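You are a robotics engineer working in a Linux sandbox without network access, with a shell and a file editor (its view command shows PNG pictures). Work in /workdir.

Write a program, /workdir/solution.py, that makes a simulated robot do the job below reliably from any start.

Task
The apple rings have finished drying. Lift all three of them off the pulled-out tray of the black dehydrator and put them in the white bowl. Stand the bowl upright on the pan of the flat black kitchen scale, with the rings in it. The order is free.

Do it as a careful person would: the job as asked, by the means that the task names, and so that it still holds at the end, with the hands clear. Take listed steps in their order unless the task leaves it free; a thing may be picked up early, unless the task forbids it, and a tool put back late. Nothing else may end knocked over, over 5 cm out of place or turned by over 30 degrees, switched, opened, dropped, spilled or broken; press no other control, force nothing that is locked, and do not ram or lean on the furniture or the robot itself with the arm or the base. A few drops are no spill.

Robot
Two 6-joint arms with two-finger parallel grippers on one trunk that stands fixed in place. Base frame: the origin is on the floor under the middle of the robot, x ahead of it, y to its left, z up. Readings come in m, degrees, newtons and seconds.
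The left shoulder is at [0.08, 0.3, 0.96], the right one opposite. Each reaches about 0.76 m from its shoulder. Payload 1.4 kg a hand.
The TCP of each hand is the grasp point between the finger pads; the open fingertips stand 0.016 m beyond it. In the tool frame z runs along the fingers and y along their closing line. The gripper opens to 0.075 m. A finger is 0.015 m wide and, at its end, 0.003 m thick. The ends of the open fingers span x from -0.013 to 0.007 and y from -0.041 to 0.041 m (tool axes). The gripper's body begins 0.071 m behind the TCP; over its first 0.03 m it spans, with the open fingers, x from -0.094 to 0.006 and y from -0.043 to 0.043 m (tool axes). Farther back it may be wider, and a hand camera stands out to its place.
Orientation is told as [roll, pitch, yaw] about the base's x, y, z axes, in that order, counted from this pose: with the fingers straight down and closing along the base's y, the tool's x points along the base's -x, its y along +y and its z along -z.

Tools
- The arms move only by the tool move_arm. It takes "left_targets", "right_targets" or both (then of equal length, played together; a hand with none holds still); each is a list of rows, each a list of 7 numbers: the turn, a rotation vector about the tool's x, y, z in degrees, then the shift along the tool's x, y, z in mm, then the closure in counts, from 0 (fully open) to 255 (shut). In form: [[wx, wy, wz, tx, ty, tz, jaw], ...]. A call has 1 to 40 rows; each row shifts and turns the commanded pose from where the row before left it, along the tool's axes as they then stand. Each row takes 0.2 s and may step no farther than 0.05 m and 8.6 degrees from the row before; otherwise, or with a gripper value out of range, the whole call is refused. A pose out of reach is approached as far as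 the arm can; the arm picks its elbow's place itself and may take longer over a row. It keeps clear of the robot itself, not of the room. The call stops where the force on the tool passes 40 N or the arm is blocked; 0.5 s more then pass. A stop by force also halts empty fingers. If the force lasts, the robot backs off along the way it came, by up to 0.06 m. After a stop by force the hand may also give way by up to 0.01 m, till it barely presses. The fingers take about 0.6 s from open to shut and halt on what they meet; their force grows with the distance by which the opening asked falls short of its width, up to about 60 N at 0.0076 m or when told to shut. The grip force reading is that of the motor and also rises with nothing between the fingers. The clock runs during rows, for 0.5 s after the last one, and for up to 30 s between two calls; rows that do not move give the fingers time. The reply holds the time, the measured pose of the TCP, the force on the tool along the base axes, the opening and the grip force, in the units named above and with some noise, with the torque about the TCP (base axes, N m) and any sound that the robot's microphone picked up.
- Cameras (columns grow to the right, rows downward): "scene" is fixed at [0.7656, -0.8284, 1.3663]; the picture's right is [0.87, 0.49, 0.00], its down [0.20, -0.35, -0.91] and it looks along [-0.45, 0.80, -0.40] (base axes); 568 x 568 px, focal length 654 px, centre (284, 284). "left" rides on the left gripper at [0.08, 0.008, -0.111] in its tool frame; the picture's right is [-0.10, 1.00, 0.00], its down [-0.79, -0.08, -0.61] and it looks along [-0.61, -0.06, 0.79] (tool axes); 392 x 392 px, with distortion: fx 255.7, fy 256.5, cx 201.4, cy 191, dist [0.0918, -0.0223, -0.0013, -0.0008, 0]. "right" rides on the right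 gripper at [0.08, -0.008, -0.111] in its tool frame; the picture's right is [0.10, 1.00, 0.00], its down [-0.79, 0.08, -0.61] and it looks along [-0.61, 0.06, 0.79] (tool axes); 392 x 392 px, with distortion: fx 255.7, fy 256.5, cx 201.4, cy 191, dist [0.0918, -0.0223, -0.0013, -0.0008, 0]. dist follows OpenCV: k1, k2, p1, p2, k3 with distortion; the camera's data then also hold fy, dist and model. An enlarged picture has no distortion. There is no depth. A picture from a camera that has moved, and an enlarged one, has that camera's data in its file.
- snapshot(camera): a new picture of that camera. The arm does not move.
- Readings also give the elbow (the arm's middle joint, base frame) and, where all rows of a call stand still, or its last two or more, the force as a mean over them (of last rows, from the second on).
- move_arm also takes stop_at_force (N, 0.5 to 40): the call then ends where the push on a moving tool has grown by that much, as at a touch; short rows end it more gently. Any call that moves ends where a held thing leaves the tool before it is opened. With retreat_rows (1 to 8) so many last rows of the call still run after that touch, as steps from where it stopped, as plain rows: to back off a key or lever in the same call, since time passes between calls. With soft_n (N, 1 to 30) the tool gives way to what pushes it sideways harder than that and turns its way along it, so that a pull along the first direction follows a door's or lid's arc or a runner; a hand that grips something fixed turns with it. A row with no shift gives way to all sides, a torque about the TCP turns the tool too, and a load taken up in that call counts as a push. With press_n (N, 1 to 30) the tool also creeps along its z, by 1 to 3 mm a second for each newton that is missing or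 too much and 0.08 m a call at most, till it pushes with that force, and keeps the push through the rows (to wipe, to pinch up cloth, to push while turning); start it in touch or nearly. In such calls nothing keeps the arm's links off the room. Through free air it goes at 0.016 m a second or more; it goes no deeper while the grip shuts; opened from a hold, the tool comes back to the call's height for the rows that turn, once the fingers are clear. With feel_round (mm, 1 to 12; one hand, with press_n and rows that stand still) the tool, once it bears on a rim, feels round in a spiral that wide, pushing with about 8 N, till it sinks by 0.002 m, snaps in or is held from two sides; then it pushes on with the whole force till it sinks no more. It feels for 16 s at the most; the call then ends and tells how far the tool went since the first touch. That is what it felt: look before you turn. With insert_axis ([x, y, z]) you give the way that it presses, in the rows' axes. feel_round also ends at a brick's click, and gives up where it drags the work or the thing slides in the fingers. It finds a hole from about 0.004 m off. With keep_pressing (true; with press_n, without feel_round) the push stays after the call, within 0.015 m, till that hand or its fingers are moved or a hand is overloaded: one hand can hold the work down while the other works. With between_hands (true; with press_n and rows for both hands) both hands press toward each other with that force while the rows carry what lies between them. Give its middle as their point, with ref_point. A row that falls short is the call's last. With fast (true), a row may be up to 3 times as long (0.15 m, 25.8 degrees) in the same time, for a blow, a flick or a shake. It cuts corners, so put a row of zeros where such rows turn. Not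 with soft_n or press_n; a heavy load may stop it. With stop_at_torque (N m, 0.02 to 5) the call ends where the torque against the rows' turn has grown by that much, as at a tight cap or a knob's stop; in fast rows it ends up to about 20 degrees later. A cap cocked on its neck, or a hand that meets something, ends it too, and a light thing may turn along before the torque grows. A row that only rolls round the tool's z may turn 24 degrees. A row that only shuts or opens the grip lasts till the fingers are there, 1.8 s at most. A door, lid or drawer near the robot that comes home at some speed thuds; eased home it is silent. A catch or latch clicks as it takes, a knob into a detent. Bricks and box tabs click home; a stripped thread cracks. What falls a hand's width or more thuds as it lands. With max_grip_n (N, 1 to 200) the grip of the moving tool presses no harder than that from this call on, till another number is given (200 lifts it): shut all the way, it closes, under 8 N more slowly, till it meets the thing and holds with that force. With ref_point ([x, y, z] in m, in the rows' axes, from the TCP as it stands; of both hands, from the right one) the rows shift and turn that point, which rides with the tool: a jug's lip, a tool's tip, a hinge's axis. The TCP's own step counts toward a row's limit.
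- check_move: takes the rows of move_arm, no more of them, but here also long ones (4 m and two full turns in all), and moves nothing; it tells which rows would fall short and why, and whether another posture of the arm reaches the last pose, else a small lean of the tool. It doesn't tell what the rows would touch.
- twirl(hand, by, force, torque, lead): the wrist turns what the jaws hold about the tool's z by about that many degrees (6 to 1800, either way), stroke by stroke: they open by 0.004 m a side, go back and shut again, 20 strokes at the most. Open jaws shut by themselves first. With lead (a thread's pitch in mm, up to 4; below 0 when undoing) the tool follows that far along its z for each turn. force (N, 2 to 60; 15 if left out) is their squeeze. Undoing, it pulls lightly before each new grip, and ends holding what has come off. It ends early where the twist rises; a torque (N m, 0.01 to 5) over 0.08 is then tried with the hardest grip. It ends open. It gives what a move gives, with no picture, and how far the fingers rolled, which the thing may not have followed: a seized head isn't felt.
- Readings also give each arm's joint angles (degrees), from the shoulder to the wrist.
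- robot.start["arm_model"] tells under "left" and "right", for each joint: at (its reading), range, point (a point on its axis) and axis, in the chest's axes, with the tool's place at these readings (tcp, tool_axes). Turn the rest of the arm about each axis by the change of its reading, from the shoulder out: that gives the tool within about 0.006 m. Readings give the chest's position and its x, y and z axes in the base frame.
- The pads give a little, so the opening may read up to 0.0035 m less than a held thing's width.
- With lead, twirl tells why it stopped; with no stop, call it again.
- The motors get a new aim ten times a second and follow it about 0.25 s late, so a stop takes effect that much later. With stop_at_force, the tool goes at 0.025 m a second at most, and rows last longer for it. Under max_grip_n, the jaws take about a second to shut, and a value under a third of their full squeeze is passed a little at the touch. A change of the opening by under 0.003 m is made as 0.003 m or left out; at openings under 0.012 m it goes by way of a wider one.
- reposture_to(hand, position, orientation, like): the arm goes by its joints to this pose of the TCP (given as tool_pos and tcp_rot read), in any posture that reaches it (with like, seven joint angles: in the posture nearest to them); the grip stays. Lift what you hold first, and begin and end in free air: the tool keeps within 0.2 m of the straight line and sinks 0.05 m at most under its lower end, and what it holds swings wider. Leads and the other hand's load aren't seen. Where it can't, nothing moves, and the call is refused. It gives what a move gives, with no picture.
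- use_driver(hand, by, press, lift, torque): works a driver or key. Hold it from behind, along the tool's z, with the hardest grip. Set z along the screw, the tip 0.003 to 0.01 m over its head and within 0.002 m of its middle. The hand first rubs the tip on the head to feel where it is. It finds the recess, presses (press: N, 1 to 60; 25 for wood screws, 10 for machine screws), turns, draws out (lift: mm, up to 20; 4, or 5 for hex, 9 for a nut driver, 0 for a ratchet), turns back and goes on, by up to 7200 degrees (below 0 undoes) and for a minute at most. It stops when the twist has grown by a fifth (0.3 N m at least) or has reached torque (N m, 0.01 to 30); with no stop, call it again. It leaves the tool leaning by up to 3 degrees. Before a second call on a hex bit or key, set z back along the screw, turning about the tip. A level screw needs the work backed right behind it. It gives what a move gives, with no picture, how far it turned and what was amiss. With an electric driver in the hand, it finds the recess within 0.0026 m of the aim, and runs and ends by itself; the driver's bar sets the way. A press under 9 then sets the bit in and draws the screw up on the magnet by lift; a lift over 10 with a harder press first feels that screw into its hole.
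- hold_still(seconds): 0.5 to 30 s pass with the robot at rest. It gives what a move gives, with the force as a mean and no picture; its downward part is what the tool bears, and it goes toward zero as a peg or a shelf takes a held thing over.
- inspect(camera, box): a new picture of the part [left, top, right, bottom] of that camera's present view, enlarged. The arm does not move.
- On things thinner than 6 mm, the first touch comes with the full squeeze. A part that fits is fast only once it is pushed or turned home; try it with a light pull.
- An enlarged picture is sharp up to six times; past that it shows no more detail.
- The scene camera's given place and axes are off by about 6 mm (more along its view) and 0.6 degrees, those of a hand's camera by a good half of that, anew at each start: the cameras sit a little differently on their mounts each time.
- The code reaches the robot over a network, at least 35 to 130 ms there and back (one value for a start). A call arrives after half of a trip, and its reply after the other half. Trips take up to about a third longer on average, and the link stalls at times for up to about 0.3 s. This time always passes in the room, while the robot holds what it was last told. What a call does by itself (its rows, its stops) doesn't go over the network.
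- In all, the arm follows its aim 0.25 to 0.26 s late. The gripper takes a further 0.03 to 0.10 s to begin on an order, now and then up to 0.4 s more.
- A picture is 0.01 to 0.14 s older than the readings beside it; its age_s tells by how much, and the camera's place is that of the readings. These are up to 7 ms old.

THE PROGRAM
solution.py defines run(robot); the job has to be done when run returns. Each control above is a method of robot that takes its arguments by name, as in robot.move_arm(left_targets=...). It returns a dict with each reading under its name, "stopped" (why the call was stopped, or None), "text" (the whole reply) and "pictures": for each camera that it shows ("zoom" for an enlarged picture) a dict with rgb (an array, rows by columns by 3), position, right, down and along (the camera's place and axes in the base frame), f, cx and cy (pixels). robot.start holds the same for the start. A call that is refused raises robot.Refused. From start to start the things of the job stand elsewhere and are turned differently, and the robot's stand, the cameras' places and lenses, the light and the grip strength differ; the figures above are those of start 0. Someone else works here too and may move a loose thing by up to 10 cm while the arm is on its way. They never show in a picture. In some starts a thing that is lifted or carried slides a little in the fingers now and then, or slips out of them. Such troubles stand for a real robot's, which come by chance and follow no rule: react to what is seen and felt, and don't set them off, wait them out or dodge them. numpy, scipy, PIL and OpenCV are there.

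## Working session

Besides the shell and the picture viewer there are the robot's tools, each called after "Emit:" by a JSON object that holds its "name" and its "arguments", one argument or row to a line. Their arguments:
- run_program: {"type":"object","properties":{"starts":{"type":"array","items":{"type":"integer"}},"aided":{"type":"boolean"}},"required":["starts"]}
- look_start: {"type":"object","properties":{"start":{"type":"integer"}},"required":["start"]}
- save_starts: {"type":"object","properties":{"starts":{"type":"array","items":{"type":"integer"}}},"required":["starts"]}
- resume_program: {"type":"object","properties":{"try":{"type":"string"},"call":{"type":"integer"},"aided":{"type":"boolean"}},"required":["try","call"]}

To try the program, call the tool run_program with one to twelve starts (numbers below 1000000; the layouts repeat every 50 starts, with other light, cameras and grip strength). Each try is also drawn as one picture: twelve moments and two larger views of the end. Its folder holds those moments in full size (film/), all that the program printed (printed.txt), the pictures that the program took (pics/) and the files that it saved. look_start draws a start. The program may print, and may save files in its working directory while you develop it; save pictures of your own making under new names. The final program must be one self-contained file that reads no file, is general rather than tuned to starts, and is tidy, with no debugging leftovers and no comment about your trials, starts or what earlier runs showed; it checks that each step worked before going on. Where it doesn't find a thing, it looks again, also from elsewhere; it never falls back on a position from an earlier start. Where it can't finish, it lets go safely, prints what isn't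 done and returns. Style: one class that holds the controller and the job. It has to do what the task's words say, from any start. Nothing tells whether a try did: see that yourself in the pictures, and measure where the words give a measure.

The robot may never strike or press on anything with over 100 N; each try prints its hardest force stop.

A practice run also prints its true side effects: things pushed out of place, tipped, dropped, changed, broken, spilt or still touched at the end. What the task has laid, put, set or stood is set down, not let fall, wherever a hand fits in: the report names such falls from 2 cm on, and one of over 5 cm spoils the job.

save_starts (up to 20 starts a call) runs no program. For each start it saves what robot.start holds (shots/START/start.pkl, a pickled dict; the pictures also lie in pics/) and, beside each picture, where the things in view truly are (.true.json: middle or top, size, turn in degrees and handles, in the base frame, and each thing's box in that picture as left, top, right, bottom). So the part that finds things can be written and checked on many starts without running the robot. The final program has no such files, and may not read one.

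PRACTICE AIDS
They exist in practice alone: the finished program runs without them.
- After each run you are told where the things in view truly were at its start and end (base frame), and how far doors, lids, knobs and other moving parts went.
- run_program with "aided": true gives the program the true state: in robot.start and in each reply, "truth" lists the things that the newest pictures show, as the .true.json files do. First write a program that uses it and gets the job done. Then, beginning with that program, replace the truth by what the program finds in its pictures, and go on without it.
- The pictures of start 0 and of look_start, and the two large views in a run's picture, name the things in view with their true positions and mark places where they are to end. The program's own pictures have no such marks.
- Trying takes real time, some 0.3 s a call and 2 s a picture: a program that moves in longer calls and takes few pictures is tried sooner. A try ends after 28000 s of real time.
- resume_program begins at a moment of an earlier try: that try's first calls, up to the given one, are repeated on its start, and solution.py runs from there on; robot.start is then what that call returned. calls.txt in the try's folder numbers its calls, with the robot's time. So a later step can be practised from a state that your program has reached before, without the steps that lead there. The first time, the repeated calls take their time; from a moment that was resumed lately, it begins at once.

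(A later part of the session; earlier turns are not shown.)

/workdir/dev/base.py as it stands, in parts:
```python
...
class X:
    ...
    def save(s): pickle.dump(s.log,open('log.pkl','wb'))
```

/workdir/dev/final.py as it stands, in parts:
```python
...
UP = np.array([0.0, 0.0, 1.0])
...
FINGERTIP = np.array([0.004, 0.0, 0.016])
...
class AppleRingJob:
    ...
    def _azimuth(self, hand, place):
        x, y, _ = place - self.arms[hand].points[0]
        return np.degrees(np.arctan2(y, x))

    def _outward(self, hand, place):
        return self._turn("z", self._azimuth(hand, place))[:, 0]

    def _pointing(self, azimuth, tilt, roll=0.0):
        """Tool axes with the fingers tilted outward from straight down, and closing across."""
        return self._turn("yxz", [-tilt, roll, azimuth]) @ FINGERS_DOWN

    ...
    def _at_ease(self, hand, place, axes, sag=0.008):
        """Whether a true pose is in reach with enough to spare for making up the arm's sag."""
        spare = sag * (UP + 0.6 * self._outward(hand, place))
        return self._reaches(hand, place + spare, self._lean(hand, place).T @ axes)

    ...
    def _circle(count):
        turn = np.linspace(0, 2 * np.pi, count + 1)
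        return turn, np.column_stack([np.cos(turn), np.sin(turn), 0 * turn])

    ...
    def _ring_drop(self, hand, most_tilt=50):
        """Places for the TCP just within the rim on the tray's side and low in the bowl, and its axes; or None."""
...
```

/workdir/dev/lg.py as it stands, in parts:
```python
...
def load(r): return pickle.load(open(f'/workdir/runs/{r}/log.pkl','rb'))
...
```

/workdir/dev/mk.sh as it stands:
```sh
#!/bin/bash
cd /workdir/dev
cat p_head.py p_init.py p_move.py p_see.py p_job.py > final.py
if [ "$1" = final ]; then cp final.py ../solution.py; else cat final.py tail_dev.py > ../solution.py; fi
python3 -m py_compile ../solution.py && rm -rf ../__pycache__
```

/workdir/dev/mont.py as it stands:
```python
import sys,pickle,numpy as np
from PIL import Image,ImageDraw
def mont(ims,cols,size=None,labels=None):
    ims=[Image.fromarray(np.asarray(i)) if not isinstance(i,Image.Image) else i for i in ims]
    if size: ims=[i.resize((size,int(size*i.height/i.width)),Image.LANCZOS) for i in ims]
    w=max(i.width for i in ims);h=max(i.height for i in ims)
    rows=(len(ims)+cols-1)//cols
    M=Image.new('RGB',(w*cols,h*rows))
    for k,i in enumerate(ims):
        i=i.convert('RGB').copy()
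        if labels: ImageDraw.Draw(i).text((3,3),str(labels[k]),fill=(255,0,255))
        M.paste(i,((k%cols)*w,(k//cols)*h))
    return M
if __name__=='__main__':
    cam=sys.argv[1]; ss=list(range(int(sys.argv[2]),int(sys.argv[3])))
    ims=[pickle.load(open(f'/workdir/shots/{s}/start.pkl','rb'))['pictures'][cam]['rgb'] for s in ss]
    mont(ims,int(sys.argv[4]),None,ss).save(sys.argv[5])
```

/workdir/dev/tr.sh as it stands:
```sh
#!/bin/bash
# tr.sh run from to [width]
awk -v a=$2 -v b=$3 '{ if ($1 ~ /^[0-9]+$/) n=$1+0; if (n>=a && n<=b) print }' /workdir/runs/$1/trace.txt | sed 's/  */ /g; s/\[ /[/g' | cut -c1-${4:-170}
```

Emit:
{"name": "run_program", "arguments": {
  "starts": [275,284,283,129,286],
  "aided": true
}}

```text
start 275: the program ran to its end; ended at 119 s after 84 calls; force stops 0; side effects: apple ring was let fall 4 cm into its place; picture: runs/028_start275/film.png
truly, at the start (base frame, m): apple ring middle [0.59, 0.195, 0.931], turned -90.0 degrees; apple ring middle [0.59, 0.3, 0.931], turned -90.0 degrees; apple ring middle [0.575, 0.11, 0.931], turned -90.0 degrees; used dish middle [0.487, -0.104, 0.944], turned -1.0 degrees; kitchen scale pan top [0.598, -0.28, 0.928], turned -90.0 degrees; kitchen scale tare button middle [0.494, -0.335, 0.929], slid to -0.0 (shut 0.0, open 0.002); kitchen scale middle [0.58, -0.28, 0.919], turned -90.0 degrees; top left unit drawer middle [0.658, 0.43, 0.781], slid to 0.0 (shut 0.0, open 0.475); bottom drying tray middle [0.707, 0.2, 0.931], turned -180.0 degrees; right middle cupboard door middle [0.459, -0.495, 0.511], turned to 0.0 degrees (shut 0.0, open 108.0)
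truly, at the end (base frame, m): apple ring middle [0.59, 0.195, 0.931], turned -90.0 degrees; apple ring middle [0.59, 0.3, 0.931], turned -90.0 degrees; apple ring middle [0.575, 0.115, 0.931], turned -89.0 degrees; used dish middle [0.509, -0.066, 0.944], turned 0.0 degrees; kitchen scale pan top [0.598, -0.28, 0.928], turned -90.0 degrees; bottom drying tray middle [0.707, 0.2, 0.931], turned -180.0 degrees; kitchen scale tare button middle [0.494, -0.335, 0.929], slid to -0.0 (shut 0.0, open 0.002); kitchen scale middle [0.58, -0.28, 0.919], turned -90.0 degrees; dehydrator door middle [0.747, 0.2, 1.243], turned to 192.0 degrees (shut 0.0, open 192.0); second lowest drying tray middle [0.921, 0.2, 0.98], turned 180.0 degrees; third lowest drying tray middle [0.922, 0.2, 1.008], turned 180.0 degrees; third highest drying tray middle [0.92, 0.2, 1.036], turned 180.0 degrees; second highest drying tray middle [0.921, 0.2, 1.064], turned 180.0 degrees; top drying tray middle [0.922, 0.2, 1.092], turned 180.0 degrees
truly, parts that move: kitchen scale tare button slides from 0 (shut) to 2 (open) mm: -0 at the start, -0 to -0 on the way, -0 at the end; top left unit drawer slides from 0 (shut) to 475 (open) mm: 0 at the start, 0 to 0 on the way, 0 at the end; right middle cupboard door turns from 0 (shut) to 108 (open) degrees: 0 at the start, 0 to 0 on the way, 0 at the end; dehydrator door turns from 0 (shut) to 192 (open) degrees: 192 at the start, 192 to 192 on the way, 192 at the end
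calls 84 pics 27 t 119.0 cal [True, True]

start 284: the program ran to its end; ended at 111 s after 77 calls; force stops 0; side effects: apple ring was dropped, not set down; apple ring was let fall 8 cm into its place; picture: runs/028_start284/film.png
truly, at the start (base frame, m): apple ring middle [0.54, 0.195, 0.931], turned -90.0 degrees; apple ring middle [0.54, 0.3, 0.931], turned -90.0 degrees; apple ring middle [0.525, 0.11, 0.931], turned -90.0 degrees; used dish middle [0.516, -0.104, 0.944], turned -92.0 degrees; kitchen scale pan top [0.548, -0.28, 0.928], turned -90.0 degrees; kitchen scale tare button middle [0.444, -0.335, 0.929], slid to -0.0 (shut 0.0, open 0.002); kitchen scale middle [0.53, -0.28, 0.919], turned -90.0 degrees; top left unit drawer middle [0.608, 0.43, 0.781], slid to 0.0 (shut 0.0, open 0.475); bottom drying tray middle [0.657, 0.2, 0.931], turned -180.0 degrees; second left unit drawer middle [0.608, 0.43, 0.637], slid to -0.0 (shut 0.0, open 0.475); right middle cupboard door middle [0.409, -0.495, 0.511], turned to 0.0 degrees (shut 0.0, open 108.0)
truly, at the end (base frame, m): apple ring middle [0.54, 0.195, 0.931], turned -90.0 degrees; apple ring middle [0.54, 0.3, 0.931], turned -90.0 degrees; apple ring middle [0.458, -0.068, 0.921], turned -114.0 degrees; used dish middle [0.458, -0.07, 0.944], turned -91.0 degrees; kitchen scale pan top [0.548, -0.28, 0.928], turned -90.0 degrees; kitchen scale tare button middle [0.444, -0.335, 0.929], slid to -0.0 (shut 0.0, open 0.002); kitchen scale middle [0.53, -0.28, 0.919], turned -90.0 degrees; bottom drying tray middle [0.657, 0.2, 0.931], turned 180.0 degrees; grey hose plug middle [0.796, -0.301, 0.916], turned 61.0 degrees; dehydrator door middle [0.697, 0.2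, 1.243], turned to 192.0 degrees (shut 0.0, open 192.0)
truly, parts that move: kitchen scale tare button slides from 0 (shut) to 2 (open) mm: -0 at the start, -0 to -0 on the way, -0 at the end; top left unit drawer slides from 0 (shut) to 475 (open) mm: 0 at the start, 0 to 0 on the way, 0 at the end; second left unit drawer slides from 0 (shut) to 475 (open) mm: -0 at the start, -0 to -0 on the way, -0 at the end; right middle cupboard door turns from 0 (shut) to 108 (open) degrees: 0 at the start, 0 to 0 on the way, 0 at the end; dehydrator door turns from 0 (shut) to 192 (open) degrees: 192 at the start, 192 to 192 on the way, 192 at the end
Trying again, as the left hand cannot reach into the bowl.
calls 77 pics 24 t 110.7 cal [True, True]

start 283: the program ran to its end; ended at 150 s after 105 calls; force stops 0; side effects: none; picture: runs/028_start283/film.png
truly, at the start (base frame, m): apple ring middle [0.54, 0.195, 0.931], turned -90.0 degrees; apple ring middle [0.54, 0.3, 0.931], turned -90.0 degrees; apple ring middle [0.525, 0.11, 0.931], turned -90.0 degrees; used dish middle [0.525, -0.095, 0.944], turned -9.0 degrees; kitchen scale middle [0.53, -0.28, 0.919], turned -90.0 degrees; top left unit drawer middle [0.608, 0.43, 0.781], slid to 0.0 (shut 0.0, open 0.475); bottom drying tray middle [0.657, 0.2, 0.931], turned -180.0 degrees; second left unit drawer middle [0.608, 0.43, 0.637], slid to -0.0 (shut 0.0, open 0.475); right middle cupboard door middle [0.409, -0.495, 0.511], turned to 0.0 degrees (shut 0.0, open 108.0)
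truly, at the end (base frame, m): apple ring middle [0.54, 0.195, 0.931], turned -90.0 degrees; apple ring middle [0.54, 0.3, 0.931], turned -90.0 degrees; apple ring middle [0.505, 0.024, 0.937], turned -115.0 degrees; used dish middle [0.459, -0.07, 0.944], turned -2.0 degrees; kitchen scale pan top [0.548, -0.28, 0.928], turned -90.0 degrees; kitchen scale tare button middle [0.444, -0.335, 0.929], slid to -0.0 (shut 0.0, open 0.002); kitchen scale middle [0.53, -0.28, 0.919], turned -90.0 degrees; bottom drying tray middle [0.657, 0.2, 0.931], turned -180.0 degrees; dehydrator door middle [0.697, 0.2, 1.243], turned to 192.0 degrees (shut 0.0, open 192.0); grey hose plug middle [0.796, -0.301, 0.916], turned 61.0 degrees
truly, parts that move: top left unit drawer slides from 0 (shut) to 475 (open) mm: 0 at the start, 0 to 0 on the way, 0 at the end; second left unit drawer slides from 0 (shut) to 475 (open) mm: -0 at the start, -0 to -0 on the way, -0 at the end; right middle cupboard door turns from 0 (shut) to 108 (open) degrees: 0 at the start, 0 to 0 on the way, 0 at the end; dehydrator door turns from 0 (shut) to 192 (open) degrees: 192 at the start, 192 to 192 on the way, 192 at the end; kitchen scale tare button slides from 0 (shut) to 2 (open) mm: -0 at the start, -0 to -0 on the way, -0 at the end
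Trying again, as the left hand cannot reach into the bowl.
calls 105 pics 29 t 149.8 cal [True, True]

start 129: the program ran to its end; ended at 84 s after 60 calls; force stops 0; side effects: none; picture: runs/028_start129/film.png
truly, at the start (base frame, m): apple ring middle [0.59, 0.145, 0.931], turned -90.0 degrees; used dish top [0.486, -0.145, 0.918], turned -85.0 degrees; apple ring middle [0.59, 0.25, 0.931], turned -90.0 degrees; apple ring middle [0.575, 0.06, 0.931], turned -90.0 degrees; used dish middle [0.486, -0.145, 0.944], turned -85.0 degrees; kitchen scale pan top [0.598, -0.33, 0.928], turned -90.0 degrees; kitchen scale tare button middle [0.494, -0.385, 0.929], slid to -0.0 (shut 0.0, open 0.002); kitchen scale middle [0.58, -0.33, 0.919], turned -90.0 degrees; top left unit drawer middle [0.658, 0.38, 0.781], slid to 0.0 (shut 0.0, open 0.475); bottom drying tray middle [0.707, 0.15, 0.931], turned -180.0 degrees; second left unit drawer middle [0.658, 0.38, 0.637], slid to -0.0 (shut 0.0, open 0.475)
truly, at the end (base frame, m): apple ring middle [0.59, 0.145, 0.931], turned -90.0 degrees; apple ring middle [0.59, 0.25, 0.931], turned -90.0 degrees; apple ring middle [0.488, -0.145, 0.921], turned -112.0 degrees; used dish middle [0.486, -0.145, 0.944], turned -85.0 degrees; kitchen scale pan top [0.598, -0.33, 0.928], turned -90.0 degrees; kitchen scale middle [0.58, -0.33, 0.919], turned -90.0 degrees; kitchen scale tare button middle [0.494, -0.385, 0.929], slid to -0.0 (shut 0.0, open 0.002); bottom drying tray middle [0.707, 0.15, 0.931], turned -180.0 degrees; grey hose plug middle [0.846, -0.351, 0.916], turned 61.0 degrees; left middle cupboard door middle [0.459, -0.095, 0.511], turned to 0.0 degrees (shut 0.0, open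 108.0)
truly, parts that move: kitchen scale tare button slides from 0 (shut) to 2 (open) mm: -0 at the start, -0 to -0 on the way, -0 at the end; top left unit drawer slides from 0 (shut) to 475 (open) mm: 0 at the start, 0 to 0 on the way, 0 at the end; second left unit drawer slides from 0 (shut) to 475 (open) mm: -0 at the start, -0 to -0 on the way, -0 at the end; dehydrator door turns from 0 (shut) to 192 (open) degrees: 192 at the start, 192 to 192 on the way, 192 at the end; left middle cupboard door turns from 0 (shut) to 108 (open) degrees: 0 at the start, 0 to 0 on the way, 0 at the end
calls 60 pics 20 t 83.5 cal [True, True]

start 286: the program ran to its end; ended at 58 s after 44 calls; force stops 0; side effects: apple ring was dropped, not set down; apple ring was let fall 6 cm into its place; picture: runs/028_start286/film.png
truly, at the start (base frame, m): apple ring middle [0.54, 0.195, 0.931], turned -90.0 degrees; apple ring middle [0.54, 0.3, 0.931], turned -90.0 degrees; apple ring middle [0.525, 0.11, 0.931], turned -90.0 degrees; used dish middle [0.458, -0.094, 0.944], turned -96.0 degrees; kitchen scale pan top [0.548, -0.28, 0.928], turned -90.0 degrees; kitchen scale tare button middle [0.444, -0.335, 0.929], slid to -0.0 (shut 0.0, open 0.002); kitchen scale middle [0.53, -0.28, 0.919], turned -90.0 degrees; top left unit drawer middle [0.608, 0.43, 0.781], slid to 0.0 (shut 0.0, open 0.475); bottom drying tray middle [0.657, 0.2, 0.931], turned -180.0 degrees; second left unit drawer middle [0.608, 0.43, 0.637], slid to -0.0 (shut 0.0, open 0.475); right middle cupboard door middle [0.409, -0.495, 0.511], turned to 0.0 degrees (shut 0.0, open 108.0)
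truly, at the end (base frame, m): apple ring middle [0.54, 0.195, 0.931], turned -90.0 degrees; apple ring middle [0.54, 0.3, 0.931], turned -90.0 degrees; apple ring middle [0.485, -0.028, 0.913], turned 39.0 degrees; used dish middle [0.458, -0.094, 0.944], turned -96.0 degrees; kitchen scale pan top [0.548, -0.28, 0.928], turned -90.0 degrees; kitchen scale tare button middle [0.444, -0.335, 0.929], slid to -0.0 (shut 0.0, open 0.002); kitchen scale middle [0.53, -0.28, 0.919], turned -90.0 degrees; bottom drying tray middle [0.657, 0.2, 0.931], turned 180.0 degrees; dehydrator door middle [0.697, 0.2, 1.243], turned to 192.0 degrees (shut 0.0, open 192.0); grey hose plug middle [0.796, -0.301, 0.916], turned 61.0 degrees
truly, parts that move: kitchen scale tare button slides from 0 (shut) to 2 (open) mm: -0 at the start, -0 to -0 on the way, -0 at the end; top left unit drawer slides from 0 (shut) to 475 (open) mm: 0 at the start, 0 to 0 on the way, 0 at the end; second left unit drawer slides from 0 (shut) to 475 (open) mm: -0 at the start, -0 to -0 on the way, -0 at the end; right middle cupboard door turns from 0 (shut) to 108 (open) degrees: 0 at the start, 0 to 0 on the way, 0 at the end; dehydrator door turns from 0 (shut) to 192 (open) degrees: 192 at the start, 192 to 192 on the way, 192 at the end
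calls 44 pics 14 t 57.6 cal [True, True]
```

```bash
cd /workdir; for d in runs/028_*; do echo $d; grep -h ' IN \|LOST' $d/trace.txt | sed 's/  */ /g; s/the left arm stopped: stopped//; s/(left hand).*measured one//' | cut -c1-130; grep -B3 LOST $d/trace.txt | grep -v 'LOST' | tail -2 | sed 's/  */ /g' | cut -c1-110; done
```

```text
runs/028_start129
51 t72 IN 0 [ 495 -147 947]6 [ 486 -145 944]0
60 t84 LOST  in row 10  [ 488 -145 921]0 [ 486 -145 944]0
58 t80 SWEEP 0
 TEXT time: 83.5 | left_tool_pos: [0.4956, -0.1398, 0.9557] | left_tcp_rot: [4.6, -44.1, -49.1] | left_wrist_f
runs/028_start275
72 t104 IN 0 [516 -60 963]1 [509 -66 944]0
79 t112 IN 0 [514 -62 945]3 [509 -66 944]0
84 t119 LOST  in row 3  [509 -66 944]0
 TEXT time: 119.0 | left_tool_pos: [0.572, 0.1209, 0.9739] | left_tcp_rot: [-0.3, -40.8, -19.1] | left_wrist_f
83 t119 go l [570.8 118.9 973.8] tilt40 n1 err [1.2 2. 0.1] 0.3deg trail [0. 0. 0.] w38.9
runs/028_start283
77 t112 IN 0 [463 -64 957]2 [459 -70 944]0
84 t121 IN 0 [461 -64 958]2 [459 -70 944]0
91 t130 IN 6 [462 -64 951]2 [459 -70 944]0
98 t140 IN 9 [463 -64 952]2 [459 -70 944]0
105 t150 LOST  in row 8  [505 24 937]1 [459 -70 944]0
103 t146 SWEEP 12
 TEXT time: 149.8 | left_tool_pos: [0.4561, -0.0447, 1.0076] | left_tcp_rot: [1.4, -38.9, -43.7] | left_wrist_
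runs/028_start284
77 t111 LOST  in row 9  [458 -68 921]0 [458 -70 944]0
75 t108 SWEEP 0
 TEXT time: 110.7 | left_tool_pos: [0.4551, -0.0577, 1.0033] | left_tcp_rot: [-1.2, -40.6, -42.7] | left_wrist
runs/028_start286
32 t40 IN 0 [460 -89 946]3 [458 -94 944]0
38 t49 IN 0 [460 -88 953]1 [458 -94 944]0
44 t58 LOST  in row 7  [485 -28 913]180 [458 -94 944]0
42 t54 SWEEP 6
 TEXT time: 57.6 | left_tool_pos: [0.4554, -0.0646, 1.0295] | left_tcp_rot: [2.4, -41.0, -45.9] | left_wrist_f
```

```bash
cd /workdir/dev; ./mk.sh; python3 - <<'E'
from vw import *
from final import *
for b in [(0.46,-0.105),(0.487,-0.104),(0.486,-0.145),(0.525,-0.095),(0.43,-0.12),(0.51,-0.066),(0.46,-0.07),(0.503,-0.146)]:
    bowl=np.array([*b,0.91]); J.bowl=SimpleNamespace(place=bowl); J.rings_in_bowl=0
    d=J._ring_drop('left'); out=J._outward('left',bowl); side=np.cross(UP,out); az=J._azimuth('left',bowl)
    row=[]
    for roll in (0,25,35,45,-25,-35):
        best=[]
        for r,h in ((0.11,0.11),(0.04,0.061)):
            t=None
            for tilt in range(20,60,2):
                ax=J._pointing(az,tilt,roll); p=bowl+r*side+h*UP-ax@FINGERTIP
                if J._at_ease('left',p,ax,0.004): t=tilt;break
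            best.append(t)
        row.append((roll,best))
    print(b,None if d is None else round(np.degrees(np.arccos(-d[2][2,2]))),row)
ax=J._pointing(0,38,35); print(ax[:,1])
E
```

```text
(0.46, -0.105) 34 [(0, [44, 36]), (25, [38, 34]), (35, [36, 32]), (45, [32, 32]), (-25, [46, 36]), (-35, [46, 36])]
(0.487, -0.104) 38 [(0, [48, 40]), (25, [42, 38]), (35, [40, 36]), (45, [36, 34]), (-25, [50, 40]), (-35, [50, 40])]
(0.486, -0.145) 44 [(0, [52, 44]), (25, [48, 42]), (35, [46, 42]), (45, [42, 40]), (-25, [54, 46]), (-35, [54, 46])]
(0.525, -0.095) 42 [(0, [52, 44]), (25, [46, 42]), (35, [44, 40]), (45, [40, 38]), (-25, [54, 44]), (-35, [54, 44])]
(0.43, -0.12) 34 [(0, [42, 34]), (25, [36, 32]), (35, [34, 30]), (45, [32, 30]), (-25, [46, 36]), (-35, [46, 36])]
(0.51, -0.066) 36 [(0, [46, 38]), (25, [40, 36]), (35, [38, 34]), (45, [34, 34]), (-25, [48, 38]), (-35, [48, 38])]
(0.46, -0.07) 34 [(0, [40, 32]), (25, [34, 30]), (35, [32, 28]), (45, [28, 26]), (-25, [42, 32]), (-35, [44, 32])]
(0.503, -0.146) 46 [(0, [54, 48]), (25, [50, 46]), (35, [48, 44]), (45, [44, 42]), (-25, [56, 48]), (-35, [56, 48])]
[0.  0.8 0.6]
```

```bash
cd /workdir/dev; cat > clr.py <<'E'
from vw import *
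from final import *
from scipy.spatial.transform import Slerp
def pts(pick):
    R=J._pointing(0,pick); c=J._circle(36)[1]
    ring=np.vstack([c*0.0335+UP*-0.002,c*0.032+UP*0.004,c*.02-UP*.002]) @ R + FINGERTIP
    t=np.linspace(0,1,15)[:,None]; F=[]
    for s in (1,-1):
        for a,b in (([0.007,.0305,.016],[.007,.0305,-.071]),([0.007,.034,.016],[.007,.05,-.071]),([-0.007,.034,.016],[-.094,.05,-.071]),([.007,.05,-.071],[.007,.06,-.12]),([.007,0,-.071],[.007,.05,-.071])):
            F.append((np.array(a)*(1-t)+np.array(b)*t)*[1,s,1])
    cam=np.array([[x,y,z] for x in (.03,.06,.1) for y in (-.03,0,.03) for z in (-.1,-.13)])
    return ring,np.vstack(F+[cam])
def dist(P,n):
    r=np.hypot(P[:,0],P[:,1]); d=np.hypot(r,P[:,2]-.072)
    rim=np.hypot(r-.073,P[:,2]-.066)-.002
    shell=np.where(P[:,2]<.066,abs(d-.073)-.002,1)
    fl=np.where(r<.036,P[:,2]-.008-.006*n,1)
    return np.minimum(np.minimum(rim,shell),np.minimum(fl,P[:,2]))
def check(W,label):
  print(label)
  for tilt,pick in ((34,38),(38,38),(42,38),(46,38),(50,38),(36,45)):
    o=[]
    for n in (0,2):
        beyond=min(0.003+0.0011*(tilt-34),0.014); ins=np.array([beyond,0,0.021+0.0004*(tilt-34)+0.004*n])
        way=W(ins,beyond); ring,F=pts(pick); res=[];path=[]
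        for (p,a),(q,b) in zip(way,way[1:]):
            m=[1,1]
            for t in np.linspace(0,1,20):
                R=J._pointing(0,tilt,a+(b-a)*t); c=p+(q-p)*t; path.append(c)
                m=np.minimum(m,[dist(c+(X-FINGERTIP)@R.T,n).min() for X in (ring,F)])
            res.append('%2.0f/%2.0f'%tuple(m*1000))
        path=np.array(path); k=(np.hypot(path[:,0],path[:,1])<.079)&(path[:,2]+.001>.061+.006*n)
        o.append(' '.join(res)+' L%.0f'%(np.linalg.norm(np.diff(path,axis=0),axis=1)[k[1:]].sum()*1000))
    print(' ',tilt,pick,' | '.join(o))
A=np.array
check(lambda i,b:[(A([-.06,.15,.09]),0),(A([-.02,.02,.085]),0),(.15*A([-.02,.02,.085])+.85*i,0),(i,0)],'now')
check(lambda i,b:[(A([0,.14,.105]),35),(A([0,.095,.101]),35),(A([0,.038,.063]),35),(i+[0,.014,.016],18),(i,0)],'A')
check(lambda i,b:[(A([0,.14,.10]),30),(A([0,.095,.098]),30),(A([0,.034,.063]),30),(i+[0,.01,.014],15),(i,0)],'B')
check(lambda i,b:[(A([-.03,.14,.105]),35),(A([-.015,.095,.102]),35),(A([-.003,.036,.063]),35),(i+[0,.012,.016],18),(i,0)],'C')
E
python3 clr.py
```

```text
now
  34 38 14/16 14/14  5/ 8 L83 | 14/16 13/16  5/ 7 L72
  38 38 16/16 14/15  5/ 9 L83 | 16/16 16/17  9/ 9 L72
  42 38 13/16 15/15  5/10 L86 | 13/16 16/18  8/10 L72
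  46 38 11/15 15/13  7/11 L86 | 11/15 15/17  7/12 L72
  50 38  9/15 14/10  9/ 8 L85 |  9/15 14/15  6/13 L71
  36 45 12/16 12/15  2/ 9 L83 | 12/16 11/16  5/ 8 L72
A
  34 38 12/13  6/12 10/11  5/ 8 L54 | 12/13  6/12 10/12  5/ 7 L32
  38 38 12/12  8/12 11/11  5/ 9 L54 | 12/12  8/12 11/12  9/ 9 L32
  42 38 12/12  6/12 10/11  5/10 L54 | 12/12  6/12 10/12  8/10 L32
  46 38 12/12  4/12  8/11  7/11 L54 | 12/12  4/12  8/12  7/12 L32
  50 38 11/12  2/ 8  7/ 8  9/ 8 L54 | 11/12  2/ 8  7/ 8  6/13 L32
  36 45 12/12  3/12  8/11  2/ 9 L54 | 12/12  3/12  8/12  5/ 8 L32
B
  34 38 12/12  6/13 11/12  5/ 8 L59 | 12/12  6/13 11/12  5/ 7 L37
  38 38 12/12  8/13 12/12  5/ 9 L59 | 12/12  8/13 12/12  9/ 9 L37
  42 38 12/12  6/13 11/12  5/10 L59 | 12/12  6/13 11/12  8/10 L37
  46 38 11/11  4/13 10/11  7/11 L59 | 11/11  4/13 10/12  7/12 L37
  50 38 11/11  2/12  9/ 8  9/ 8 L59 | 11/11  2/12  9/12  6/13 L37
  36 45 11/12  4/13 10/12  2/ 9 L59 | 11/12  4/13 10/12  5/ 8 L37
C
  34 38 13/13  9/12 12/12  5/ 8 L57 | 13/13  9/12 12/13  5/ 7 L34
  38 38 13/13  6/12 12/12  5/ 9 L57 | 13/13  6/12 12/13  9/ 9 L34
  42 38 13/13  4/12 10/12  5/10 L57 | 13/13  4/12 10/14  8/10 L34
  46 38 13/13  3/10  9/10  7/10 L57 | 13/13  3/10  9/10  7/12 L34
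  50 38 12/13  1/ 6  8/ 6  9/ 8 L57 | 12/13  1/ 6  8/ 6  6/13 L34
  36 45 13/13  6/12 11/12  2/ 9 L57 | 13/13  6/12 11/13  5/ 8 L34
```

```bash
cd /workdir/dev; for r in 285 281; do f=../runs/027_start$r/trace.txt; n=$(grep -n 'PICK_RING right' $f | head -1 | cut -d: -f1); echo == $r; tail -n +$n $f | grep 'FIND . ring\|!!\|grip . 0\|n[3-6] err' | sed 's/  */ /g; s/\[ /[/g; s/trail.*//; s/; (.true.*//' | cut -c1-105 | head -${H:-30}; done
```

```text
== 285
== 281
178 t314 FIND r ring [535.3 -14.6 925.6] s0.80 tilt[-0.8 -1.5] e[-2.7 3.4 9.6]
182 t320 FIND r ring [535. -15. 925.4] s0.90 tilt[-0.4 0.2] e[-3. 3. 9.4]
185 t327 FIND r ring [534.4 -14. 924.9] s0.82 tilt[0. -0.] e[-3.6 4. 8.9]
191 t338 go r [534.6 -13.4 932.2] tilt38 n6 err [2.2 0.9 22.8] 0.5deg 
192 t338 !! the fingers did not come down round the ring
197 t345 FIND r ring [532.3 -17.2 925.5] s0.80 tilt[0.4 -0.9] e[-5.7 0.8 9.5]
200 t351 FIND r ring [536.5 -17.1 922.3] s0.80 tilt[-1.1 0.7] e[-1.5 0.9 6.3]
203 t358 FIND r ring [534.7 -12.3 922.6] s0.89 tilt[0.1 0.4] e[-3.3 5.7 6.6]
209 t367 go r [534.6 -11.3 929.2] tilt38 n6 err [0.6 1.5 17.9] 0.5deg 
210 t367 !! the fingers did not come down round the ring
213 t371 go r [535.2 -9.8 1035. ] tilt38 n3 err [-12. -7.9 -2. ] 0.3deg 
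216 t376 FIND r ring [531.5 -16.3 923.9] s0.97 tilt[1. -1.2] e[-6.5 1.7 7.9]
223 t386 go r [542.3 -22.2 973.5] tilt42 n6 err [-12.2 -7.2 11. ] 1.4deg 
224 t386 FIND r ring [536.2 -18. 922.5] s0.85 tilt[-1.2 1.5] e[-1.8 0. 6.5]
226 t392 FIND r ring [534.9 -14.6 921.8] s0.91 tilt[0.4 0.2] e[-3.1 3.4 5.8]
226 t392 !! a ring is not where it was seen
230 t400 go r [533.8 -17.4 1035. ] tilt42 n4 err [-43.5 -26.7 -1.6] 0.4deg 
232 t403 FIND s ring [554.1 -37. 927.8] s0.97 tilt[-1.1 -0.7] e[16.1 -19. 11.8]
234 t406 FIND l ring [524.7 -17.8 928.8] s0.71 tilt[4.1 -0.9] e[-13.3 0.2 12.8]
237 t414 FIND r ring [530.9 -16.9 925.2] s0.97 tilt[1.1 -0.9] e[-7.1 1.1 9.2]
241 t420 FIND r ring [533.5 -15.2 926.3] s0.88 tilt[0.1 0.5] e[-4.5 2.8 10.3]
246 t428 go r [533.9 -14.5 951.8] tilt38 n5 err [1.1 0.1 3.7] 0.5deg 
247 t428 FIND r ring [532.9 -13.3 924.3] s0.84 tilt[-0.2 0.3] e[-5.1 4.7 8.3]
253 t438 go r [533.1 -12.8 928.6] tilt38 n6 err [1.6 0.4 26.2] 0.6deg 
254 t438 !! the fingers did not come down round the ring
259 t446 FIND r ring [534.4 -16. 925.2] s0.97 tilt[-0.5 -1.3] e[-3.6 2. 9.2]
262 t452 FIND r ring [533.1 -15. 925.7] s0.84 tilt[1.3 1.2] e[-4.9 3. 9.7]
266 t459 go r [534.8 -13.9 951.1] tilt38 n4 err [1. 1.6 3.7] 0.6deg 
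267 t459 FIND r ring [532.7 -14. 924.4] s0.78 tilt[0.1 0.3] e[-5.3 4. 8.4]
273 t469 go r [533.2 -13.7 928.7] tilt38 n6 err [2.1 1.1 25.2] 0.4deg tail: invalid number of lines: ‘+’
```

```bash
cd /workdir/dev; f=../runs/027_start285/trace.txt; n=$(grep -n 'DROPPED' $f | head -1 | cut -d: -f1); tail -n +$n $f | grep 'FIND l ring\|!!\|grip . 0\|PICK\|go l.*n[2-6] err' | sed 's/  */ /g; s/\[ /[/g; s/trail.*//; s/; (.true.*//' | cut -c1-105 | sed -n 8,36p; python3 vw.py 027_start281:178,185,203,216,226,241,259,267 >/dev/null; python3 -c "
from PIL import Image
im=Image.open('a.png'); print(im.size); im.resize((im.width*3//4,im.height*3//4)).save('a.png')"
```

```text
(1650, 660)tail: invalid number of lines: ‘+’
```

View /workdir/dev/a.png

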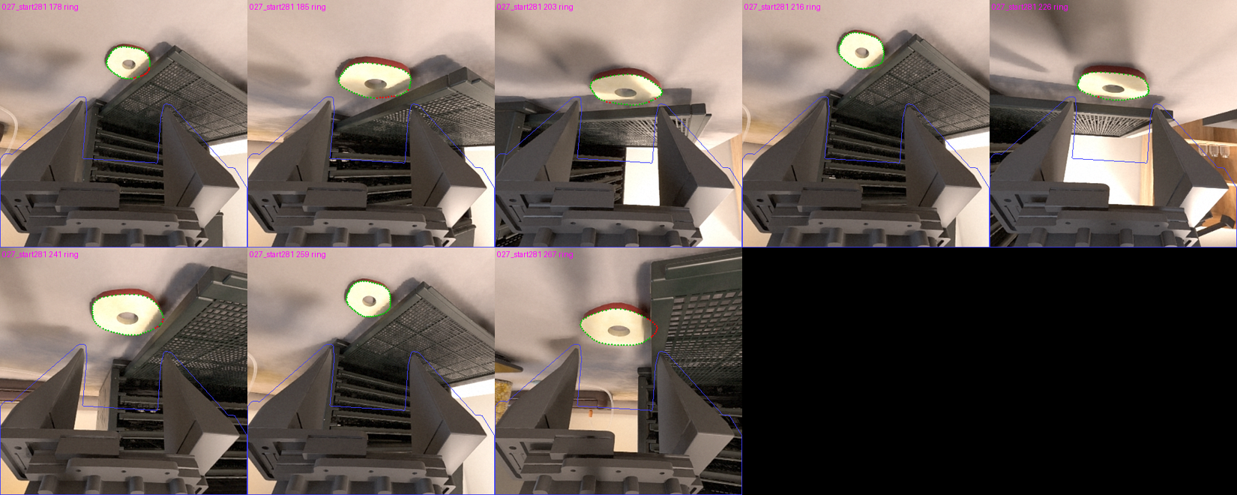

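```bash
cd /workdir/dev; ./tr.sh 027_start281 197 210 150 | grep -v FIND; python3 - <<'E'
import pickle,glob,numpy as np
from mont import mont
from PIL import Image
d='/workdir/runs/027_start281'
snaps=[int(l.split()[0]) for l in open(d+'/calls.txt') if 'snapshot' in l]
fs=[f for f in sorted(glob.glob(d+'/pics/*.png')) if '/000_' not in f]
ims=[np.array(Image.open(fs[snaps.index(n)]).convert('RGB')) for n in (203,210,192)]
mont(ims,3,450,['203','210','192']).save('a.png')
for n,h,aim,r in pickle.load(open(d+'/log.pkl','rb'))['moves']:
    if 201<=n<=209: print(n,np.round(aim[0]*1000),r['right_tool_pos'],r['right_tcp_rot'],r['right_wrist_force'],r['right_joint angles'])
E
f=../runs/027_start285/trace.txt;  grep '!!' $f | cut -c1-80
```

```text
198 t350 go r [538.9 -20.7 1035. ] tilt38 n1 err [-16.4 -7.2 -1.2] 0.6deg trail [2.7 -1.6 -2.9] w74.8
199 t351 go r [538.9 -20.7 976.1] tilt38 n1 err [-0.1 -0.6 2.7] 0.6deg trail [2.9 -1. -5.5] w74.8
202 t358 go r [535.2 -15.7 949.4] tilt38 n2 err [2.2 -2.6 -0.7] 0.4deg trail [-2.5 5. -2.9] w74.8
209 t367 go r [534.6 -11.3 929.2] tilt38 n6 err [0.6 1.5 17.9] 0.5deg trail [-7.3 2.1 -26.9] w74.8
210 t367 !! the fingers did not come down round the ring
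210 t367 _CLEAR_HANDS
210 t367 grip l 75 -> w75.0 F0.0
201 [538. -17. 944.] [0.5383, -0.0191, 0.9474] [-0.6, -41.3, 66.5] [8.0, 1.0, 4.8] [25.3, 43.0, 0.0, 58.5, 44.7, 64.7, -33.2]
202 [535. -13. 946.] [0.5374, -0.0183, 0.9487] [-2.0, -40.9, 67.2] [4.7, -0.4, 2.5] [25.8, 42.5, 0.0, 59.1, 44.2, 66.0, -33.2]
204 [532.  -6. 926.] [0.5369, -0.0172, 0.948] [-3.1, -41.5, 67.8] [5.2, -2.8, 8.6] [26.1, 41.2, 0.0, 61.8, 41.6, 66.4, -33.0]
205 [530.  -0. 920.] [0.535, -0.0093, 0.9477] [-3.1, -41.6, 68.6] [0.4, -3.5, 7.4] [26.8, 41.9, 0.0, 60.8, 42.0, 66.3, -33.0]
206 [529.  -2. 920.] [0.535, -0.0094, 0.9468] [-1.8, -40.5, 68.1] [-10.8, -8.0, 2.6] [26.8, 43.7, 0.0, 57.1, 45.4, 66.2, -33.3]
207 [529.  -4. 920.] [0.5352, -0.0095, 0.947] [-1.9, -40.6, 68.1] [2.4, -2.3, 8.4] [26.8, 43.6, 0.0, 57.4, 45.1, 66.1, -33.2]
208 [528.  -6. 920.] [0.5351, -0.0096, 0.9471] [-2.0, -40.8, 67.9] [1.4, -2.2, 7.6] [26.8, 43.2, 0.0, 58.1, 44.5, 66.2, -33.0]
209 [528.  -8. 920.] [0.5352, -0.0098, 0.9471] [-2.0, -41.1, 68.0] [3.1, -1.3, 8.1] [26.7, 43.0, 0.0, 58.6, 44.0, 66.0, -33.1]
145 t175  !! a ring is not where it was seen
161 t198  !! a ring is not where it was seen
183 t228  !! a ring is not where it was seen
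201 t254  !! a ring is not where it was seen
```

View /workdir/dev/a.png

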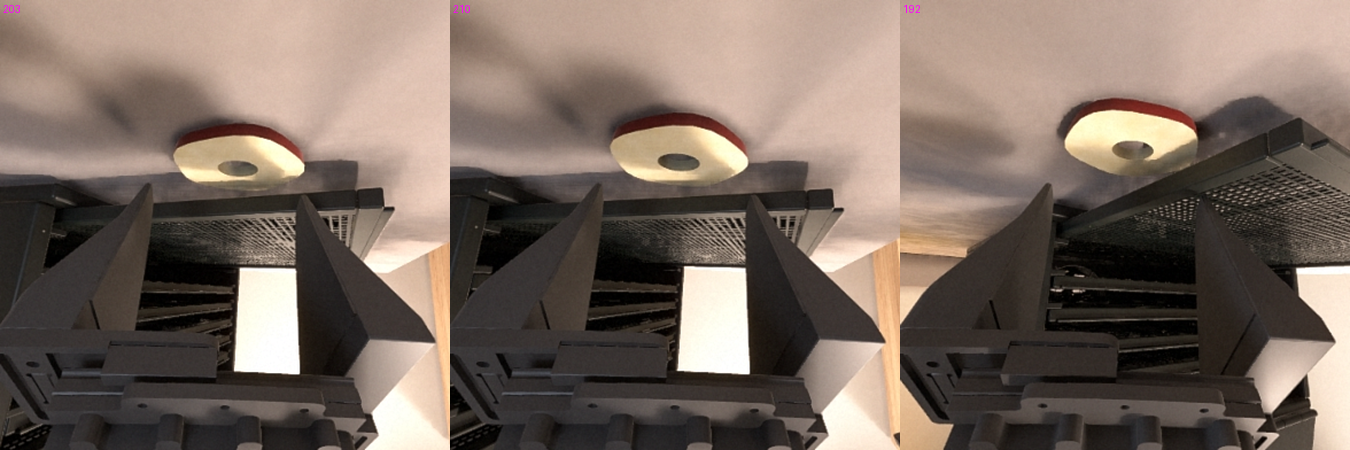

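```bash
cd /workdir/dev; cat mk.sh; ./tr.sh 027_start285 120 210 220 | head -150
```

```text
#!/bin/bash
cd /workdir/dev
cat p_head.py p_init.py p_move.py p_see.py p_job.py > final.py
if [ "$1" = final ]; then cp final.py ../solution.py; else cat final.py tail_dev.py > ../solution.py; fi
python3 -m py_compile ../solution.py && rm -rf ../__pycache__
121 t150 go l [503.7 7.4 1035. ] tilt39 n2 err [-40. 26.5 -0.2] 0.4deg trail [0.5 0.2 -1.8] w75.0
127 t155 go l [503.7 7.4 1001.2] tilt39 n6 err [-17.9 11.5 -1.8] 0.1deg trail [0.1 -0.5 2.9] w75.0
128 t155 FIND l ring [496.2 -6.6 942.5] s0.79 tilt[8.6 5.5] e[-1.8 -0.6 3.5]; ('true', [0.498, -0.006, 0.936], 9)
130 t161 go l [500.4 2.1 974.9] tilt39 n2 err [-1.8 0.5 -2.3] 0.4deg trail [-1.4 -1.6 -2.3] w75.0
131 t161 FIND l ring [503.4 29. 961.5] s0.61 tilt[3.1 -0.7] e[5.4 35. 22.5]; ('true', [0.498, -0.006, 0.936], 9)
133 t163 go l [498.6 2.6 1035. ] tilt40 n2 err [-32.9 20.7 4.5] 0.8deg trail [0.5 1.8 -0. ] w75.0
134 t165 go l [499. 26.6 1035. ] tilt38 n1 err [0.2 4. -1.5] 0.3deg trail [0.3 -2.3 1.5] w75.0
135 t166 go l [499. 26.6 1019.9] tilt38 n1 err [1.4 -1.1 2.2] 0.3deg trail [-1. -1.2 -0.7] w75.0
136 t166 FIND l ring [500.6 -7.5 942.9] s0.97 tilt[6.1 6.3] e[2.6 -1.5 3.9]; ('true', [0.498, -0.006, 0.936], 9)
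137 t168 go l [500.4 25.5 1035. ] tilt38 n1 err [0.4 0. 3.5] 0.9deg trail [-1.4 -1.2 -4.2] w75.0
138 t170 go l [506.1 5.4 1035. ] tilt42 n1 err [-31.9 18.2 -2.6] 0.3deg trail [0.4 0.6 -1.6] w75.0
141 t172 go l [506.1 5.4 1002.7] tilt42 n3 err [-13.7 9.2 0.2] 0.3deg trail [0.2 0.3 1. ] w75.0
142 t172 FIND l ring [499.9 -6.3 943.3] s0.79 tilt[5. 6.2] e[1.9 -0.3 4.3]; ('true', [0.498, -0.006, 0.936], 9)
144 t175 go l [501.9 3.5 975.4] tilt42 n2 err [-0.8 -2.3 -1. ] 0.4deg trail [0.3 -0.3 -5.8] w75.0
145 t175 FIND l ring ('true', [0.498, -0.006, 0.936], 9) ('true', [0.466, -0.108, 0.927], 0) ('true', [0.462, -0.107, 0.921], 0)
145 t175 !! a ring is not where it was seen
145 t175 _CLEAR_HANDS
147 t180 go l [501.1 1.2 1035. ] tilt42 n2 err [-26.5 17.8 3.5] 0.6deg trail [-0.3 2.6 5.6] w75.0
147 t180 grip l 75 -> w75.0 F0.0
148 t183 go l [299.9 299.9 1055. ] tilt15 n1 err [3. 1.2 5.6] 1.3deg trail [-3.3 1.4 0. ] w75.0
148 t183 grip r 75 -> w74.8 F0.1
148 t183 _LOOK_FOR_RINGS
149 t183 FIND s ring ('true', [0.498, -0.006, 0.936], 9) ('true', [0.466, -0.108, 0.927], 0) ('true', [0.462, -0.107, 0.921], 0)
150 t188 go l [463.5 105. 1055.9] tilt25 n1 err [-4.8 1.1 1.7] 1.5deg trail [1.5 0.3 -1.7] w75.0
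151 t188 FIND l ring [504.3 -6. 939.8] s0.96 tilt[5.6 5.9] e[6.3 0. 0.8]; ('true', [0.498, -0.006, 0.936], 9)
151 t188 _PICK_RING left
151 t188 grip l 75 -> w75.0 F0.1
152 t190 go l [449.3 24.5 1060.7] tilt30 n1 err [-0.5 1.1 0.2] 0.4deg trail [2. -0.7 -1.9] w75.0
153 t190 FIND l ring [500.7 -5.7 944.8] s0.95 tilt[6. 6.] e[2.7 0.3 5.8]; ('true', [0.498, -0.006, 0.936], 9)
154 t193 go l [506. 7. 1035.] tilt42 n1 err [-32. 19.8 0.8] 0.8deg trail [1.5 0.8 -2.7] w75.0
160 t198 go l [506. 7. 1003.5] tilt42 n6 err [-16.5 11.1 -9.9] 1.6deg trail [2. -1.3 6.4] w75.0
161 t198 FIND l ring ('true', [0.498, -0.006, 0.936], 9) ('true', [0.466, -0.108, 0.927], 0) ('true', [0.462, -0.107, 0.921], 0)
161 t198 !! a ring is not where it was seen
161 t198 _CLEAR_HANDS
162 t204 go l [489.5 18.1 1035. ] tilt42 n1 err [-20.2 11.2 -2.7] 0.1deg trail [-0.4 2.3 9.1] w75.0
162 t204 grip l 75 -> w75.0 F0.1
163 t206 go l [299.9 299.9 1055. ] tilt15 n1 err [0.5 -0.6 8.4] 1.7deg trail [-0.9 2.9 0.7] w75.0
163 t206 grip r 75 -> w74.8 F0.0
163 t206 _LOOK_FOR_RINGS
164 t206 FIND s ring ('true', [0.498, -0.006, 0.936], 9) ('true', [0.466, -0.108, 0.927], 0) ('true', [0.462, -0.107, 0.921], 0)
165 t211 go l [463.5 105. 1055.9] tilt25 n1 err [-1.9 2.9 3. ] 1.3deg trail [1. -0. -2.3] w75.0
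166 t211 FIND l ring [504.5 -5.8 940. ] s0.95 tilt[5.5 6. ] e[6.5 0.2 1. ]; ('true', [0.498, -0.006, 0.936], 9)
166 t211 _PICK_RING left
166 t211 grip l 75 -> w75.0 F0.0
167 t214 go l [449.5 24.7 1060.8] tilt30 n1 err [1.5 0.7 -3.5] 0.5deg trail [-0.4 -0.7 1.2] w75.0
168 t214 FIND l ring [499.9 -5.8 944.9] s0.94 tilt[6.2 6.2] e[1.9 0.2 5.9]; [475.6 -118. 929.8] s0.74 tilt[4.3 -6.9] e[9.6 -10. -0.2]; ('true', [0.498, -0.006, 0.936], 9)
168 t214 FIND l bowl [465.7 -109.3 913.2] s0.82 tilt[-1.9 -0.5] e[5.7 -2.3 3.2];
169 t217 go l [505.3 6.8 1035. ] tilt42 n1 err [-33.5 19.9 4. ] 0.7deg trail [0.5 0.9 -2.8] w75.0
175 t222 go l [505.3 6.8 1002.7] tilt42 n6 err [-14.6 10.6 2.8] 0.3deg trail [-1. -1.7 3.1] w75.0
176 t222 FIND l ring [499.9 -7. 941.9] s0.67 tilt[4.2 5.2] e[1.9 -1. 2.9]; ('true', [0.498, -0.006, 0.936], 9)
182 t228 go l [501.4 1.2 972.6] tilt38 n6 err [-3.1 1.9 10.2] 1.1deg trail [0.5 -2.3 0.9] w75.0
183 t228 FIND l ring ('true', [0.498, -0.006, 0.936], 9) ('true', [0.466, -0.108, 0.927], 0) ('true', [0.462, -0.107, 0.921], 0)
183 t228 !! a ring is not where it was seen
183 t228 _CLEAR_HANDS
186 t235 go l [498.3 3.1 1035. ] tilt39 n3 err [-29. 20.6 3.7] 0.3deg trail [0. -0.6 -3.4] w75.0
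186 t235 grip l 75 -> w75.0 F0.1
187 t238 go l [299.9 299.9 1055. ] tilt15 n1 err [2.6 -2.1 -2.6] 0.5deg trail [-2.6 1.5 -0.8] w75.0
187 t238 grip r 75 -> w74.8 F0.1
187 t238 _LOOK_FOR_RINGS
188 t238 FIND s ring ('true', [0.498, -0.006, 0.936], 9) ('true', [0.466, -0.108, 0.927], 0) ('true', [0.462, -0.107, 0.921], 0)
189 t243 go l [463.5 105. 1055.9] tilt25 n1 err [-2.6 2.5 1. ] 1.0deg trail [0.1 -1. -1.8] w75.0
190 t243 FIND l ring [504.6 -7. 939. ] s0.95 tilt[5.3 6.2] e[6.6 -1. 0. ]; ('true', [0.498, -0.006, 0.936], 9)
190 t243 _PICK_RING left
190 t243 grip l 75 -> w75.0 F0.0
191 t245 go l [449.7 23.6 1059.9] tilt30 n1 err [-2.3 2.5 1.2] 0.6deg trail [2.3 -3.5 -3. ] w75.0
192 t245 FIND l ring [501.5 -6.3 944.1] s0.95 tilt[5.7 6.5] e[3.5 -0.3 5.1]; [477. -118.3 929. ] s0.72 tilt[3.8 -5.9] e[11. -10.3 -1. ]; ('true', [0.498, -0.006, 0.936], 9)
192 t245 FIND l bowl [466.5 -109.3 913.6] s0.81 tilt[-2.1 -0.2] e[6.5 -2.3 3.6];
193 t248 go l [506.4 6.4 1035. ] tilt42 n1 err [-30.6 18.3 0.2] 0.9deg trail [0.4 -0.2 -3.2] w75.0
196 t251 go l [506.4 6.4 1000.9] tilt42 n3 err [-12.5 9.1 -1.3] 0.2deg trail [0.5 -1.9 -0.2] w75.0
197 t251 FIND l ring [499.5 -5.5 943.3] s0.80 tilt[5.3 5.8] e[1.5 0.5 4.3]; ('true', [0.498, -0.006, 0.936], 9)
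200 t254 go l [501.4 3.9 972.5] tilt42 n3 err [0. -1. 0.4] 0.1deg trail [-0.4 -1.8 0.4] w75.0
201 t254 FIND l ring ('true', [0.498, -0.006, 0.936], 9) ('true', [0.466, -0.108, 0.927], 0) ('true', [0.462, -0.107, 0.921], 0)
201 t254 !! a ring is not where it was seen
201 t254 _CLEAR_HANDS
204 t261 go l [501.4 2.9 1035. ] tilt42 n3 err [-25.9 17.8 3.8] 0.7deg trail [0.7 -0.4 -1. ] w75.0
204 t261 grip l 75 -> w75.0 F0.1
205 t264 go l [299.9 299.9 1055. ] tilt15 n1 err [4.1 -1.9 -2.2] 0.6deg trail [-3.4 1.5 1.2] w75.0
205 t264 grip r 75 -> w74.8 F0.0
205 t264 _LOOK_FOR_RINGS
206 t264 FIND s ring ('true', [0.498, -0.006, 0.936], 9) ('true', [0.466, -0.108, 0.927], 0) ('true', [0.462, -0.107, 0.921], 0)
207 t270 go l [463.5 105. 1055.9] tilt25 n1 err [-2.8 2.6 2.9] 1.3deg trail [-0.6 -1. -1.7] w75.0
208 t270 FIND l ring [503.7 -5.5 940.5] s0.94 tilt[5.8 5.8] e[5.7 0.5 1.5]; ('true', [0.498, -0.006, 0.936], 9)
208 t270 _PICK_RING left
208 t270 grip l 75 -> w75.0 F0.0
209 t272 go l [448.7 25. 1061.4] tilt30 n1 err [-1.4 0.7 1.8] 0.7deg trail [0.8 -1.8 -3.6] w75.0
210 t272 FIND l ring [500.7 -5.4 944.5] s0.94 tilt[6.1 6. ] e[2.7 0.6 5.5]; [476.4 -116.9 929.1] s0.70 tilt[4. -5.6] e[10.4 -8.9 -0.9]; ('true', [0.498, -0.006, 0.936], 9)
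210 t272 FIND l bowl [466.8 -109.2 912.5] s0.81 tilt[-2.2 -0.4] e[6.8 -2.2 2.5];
```

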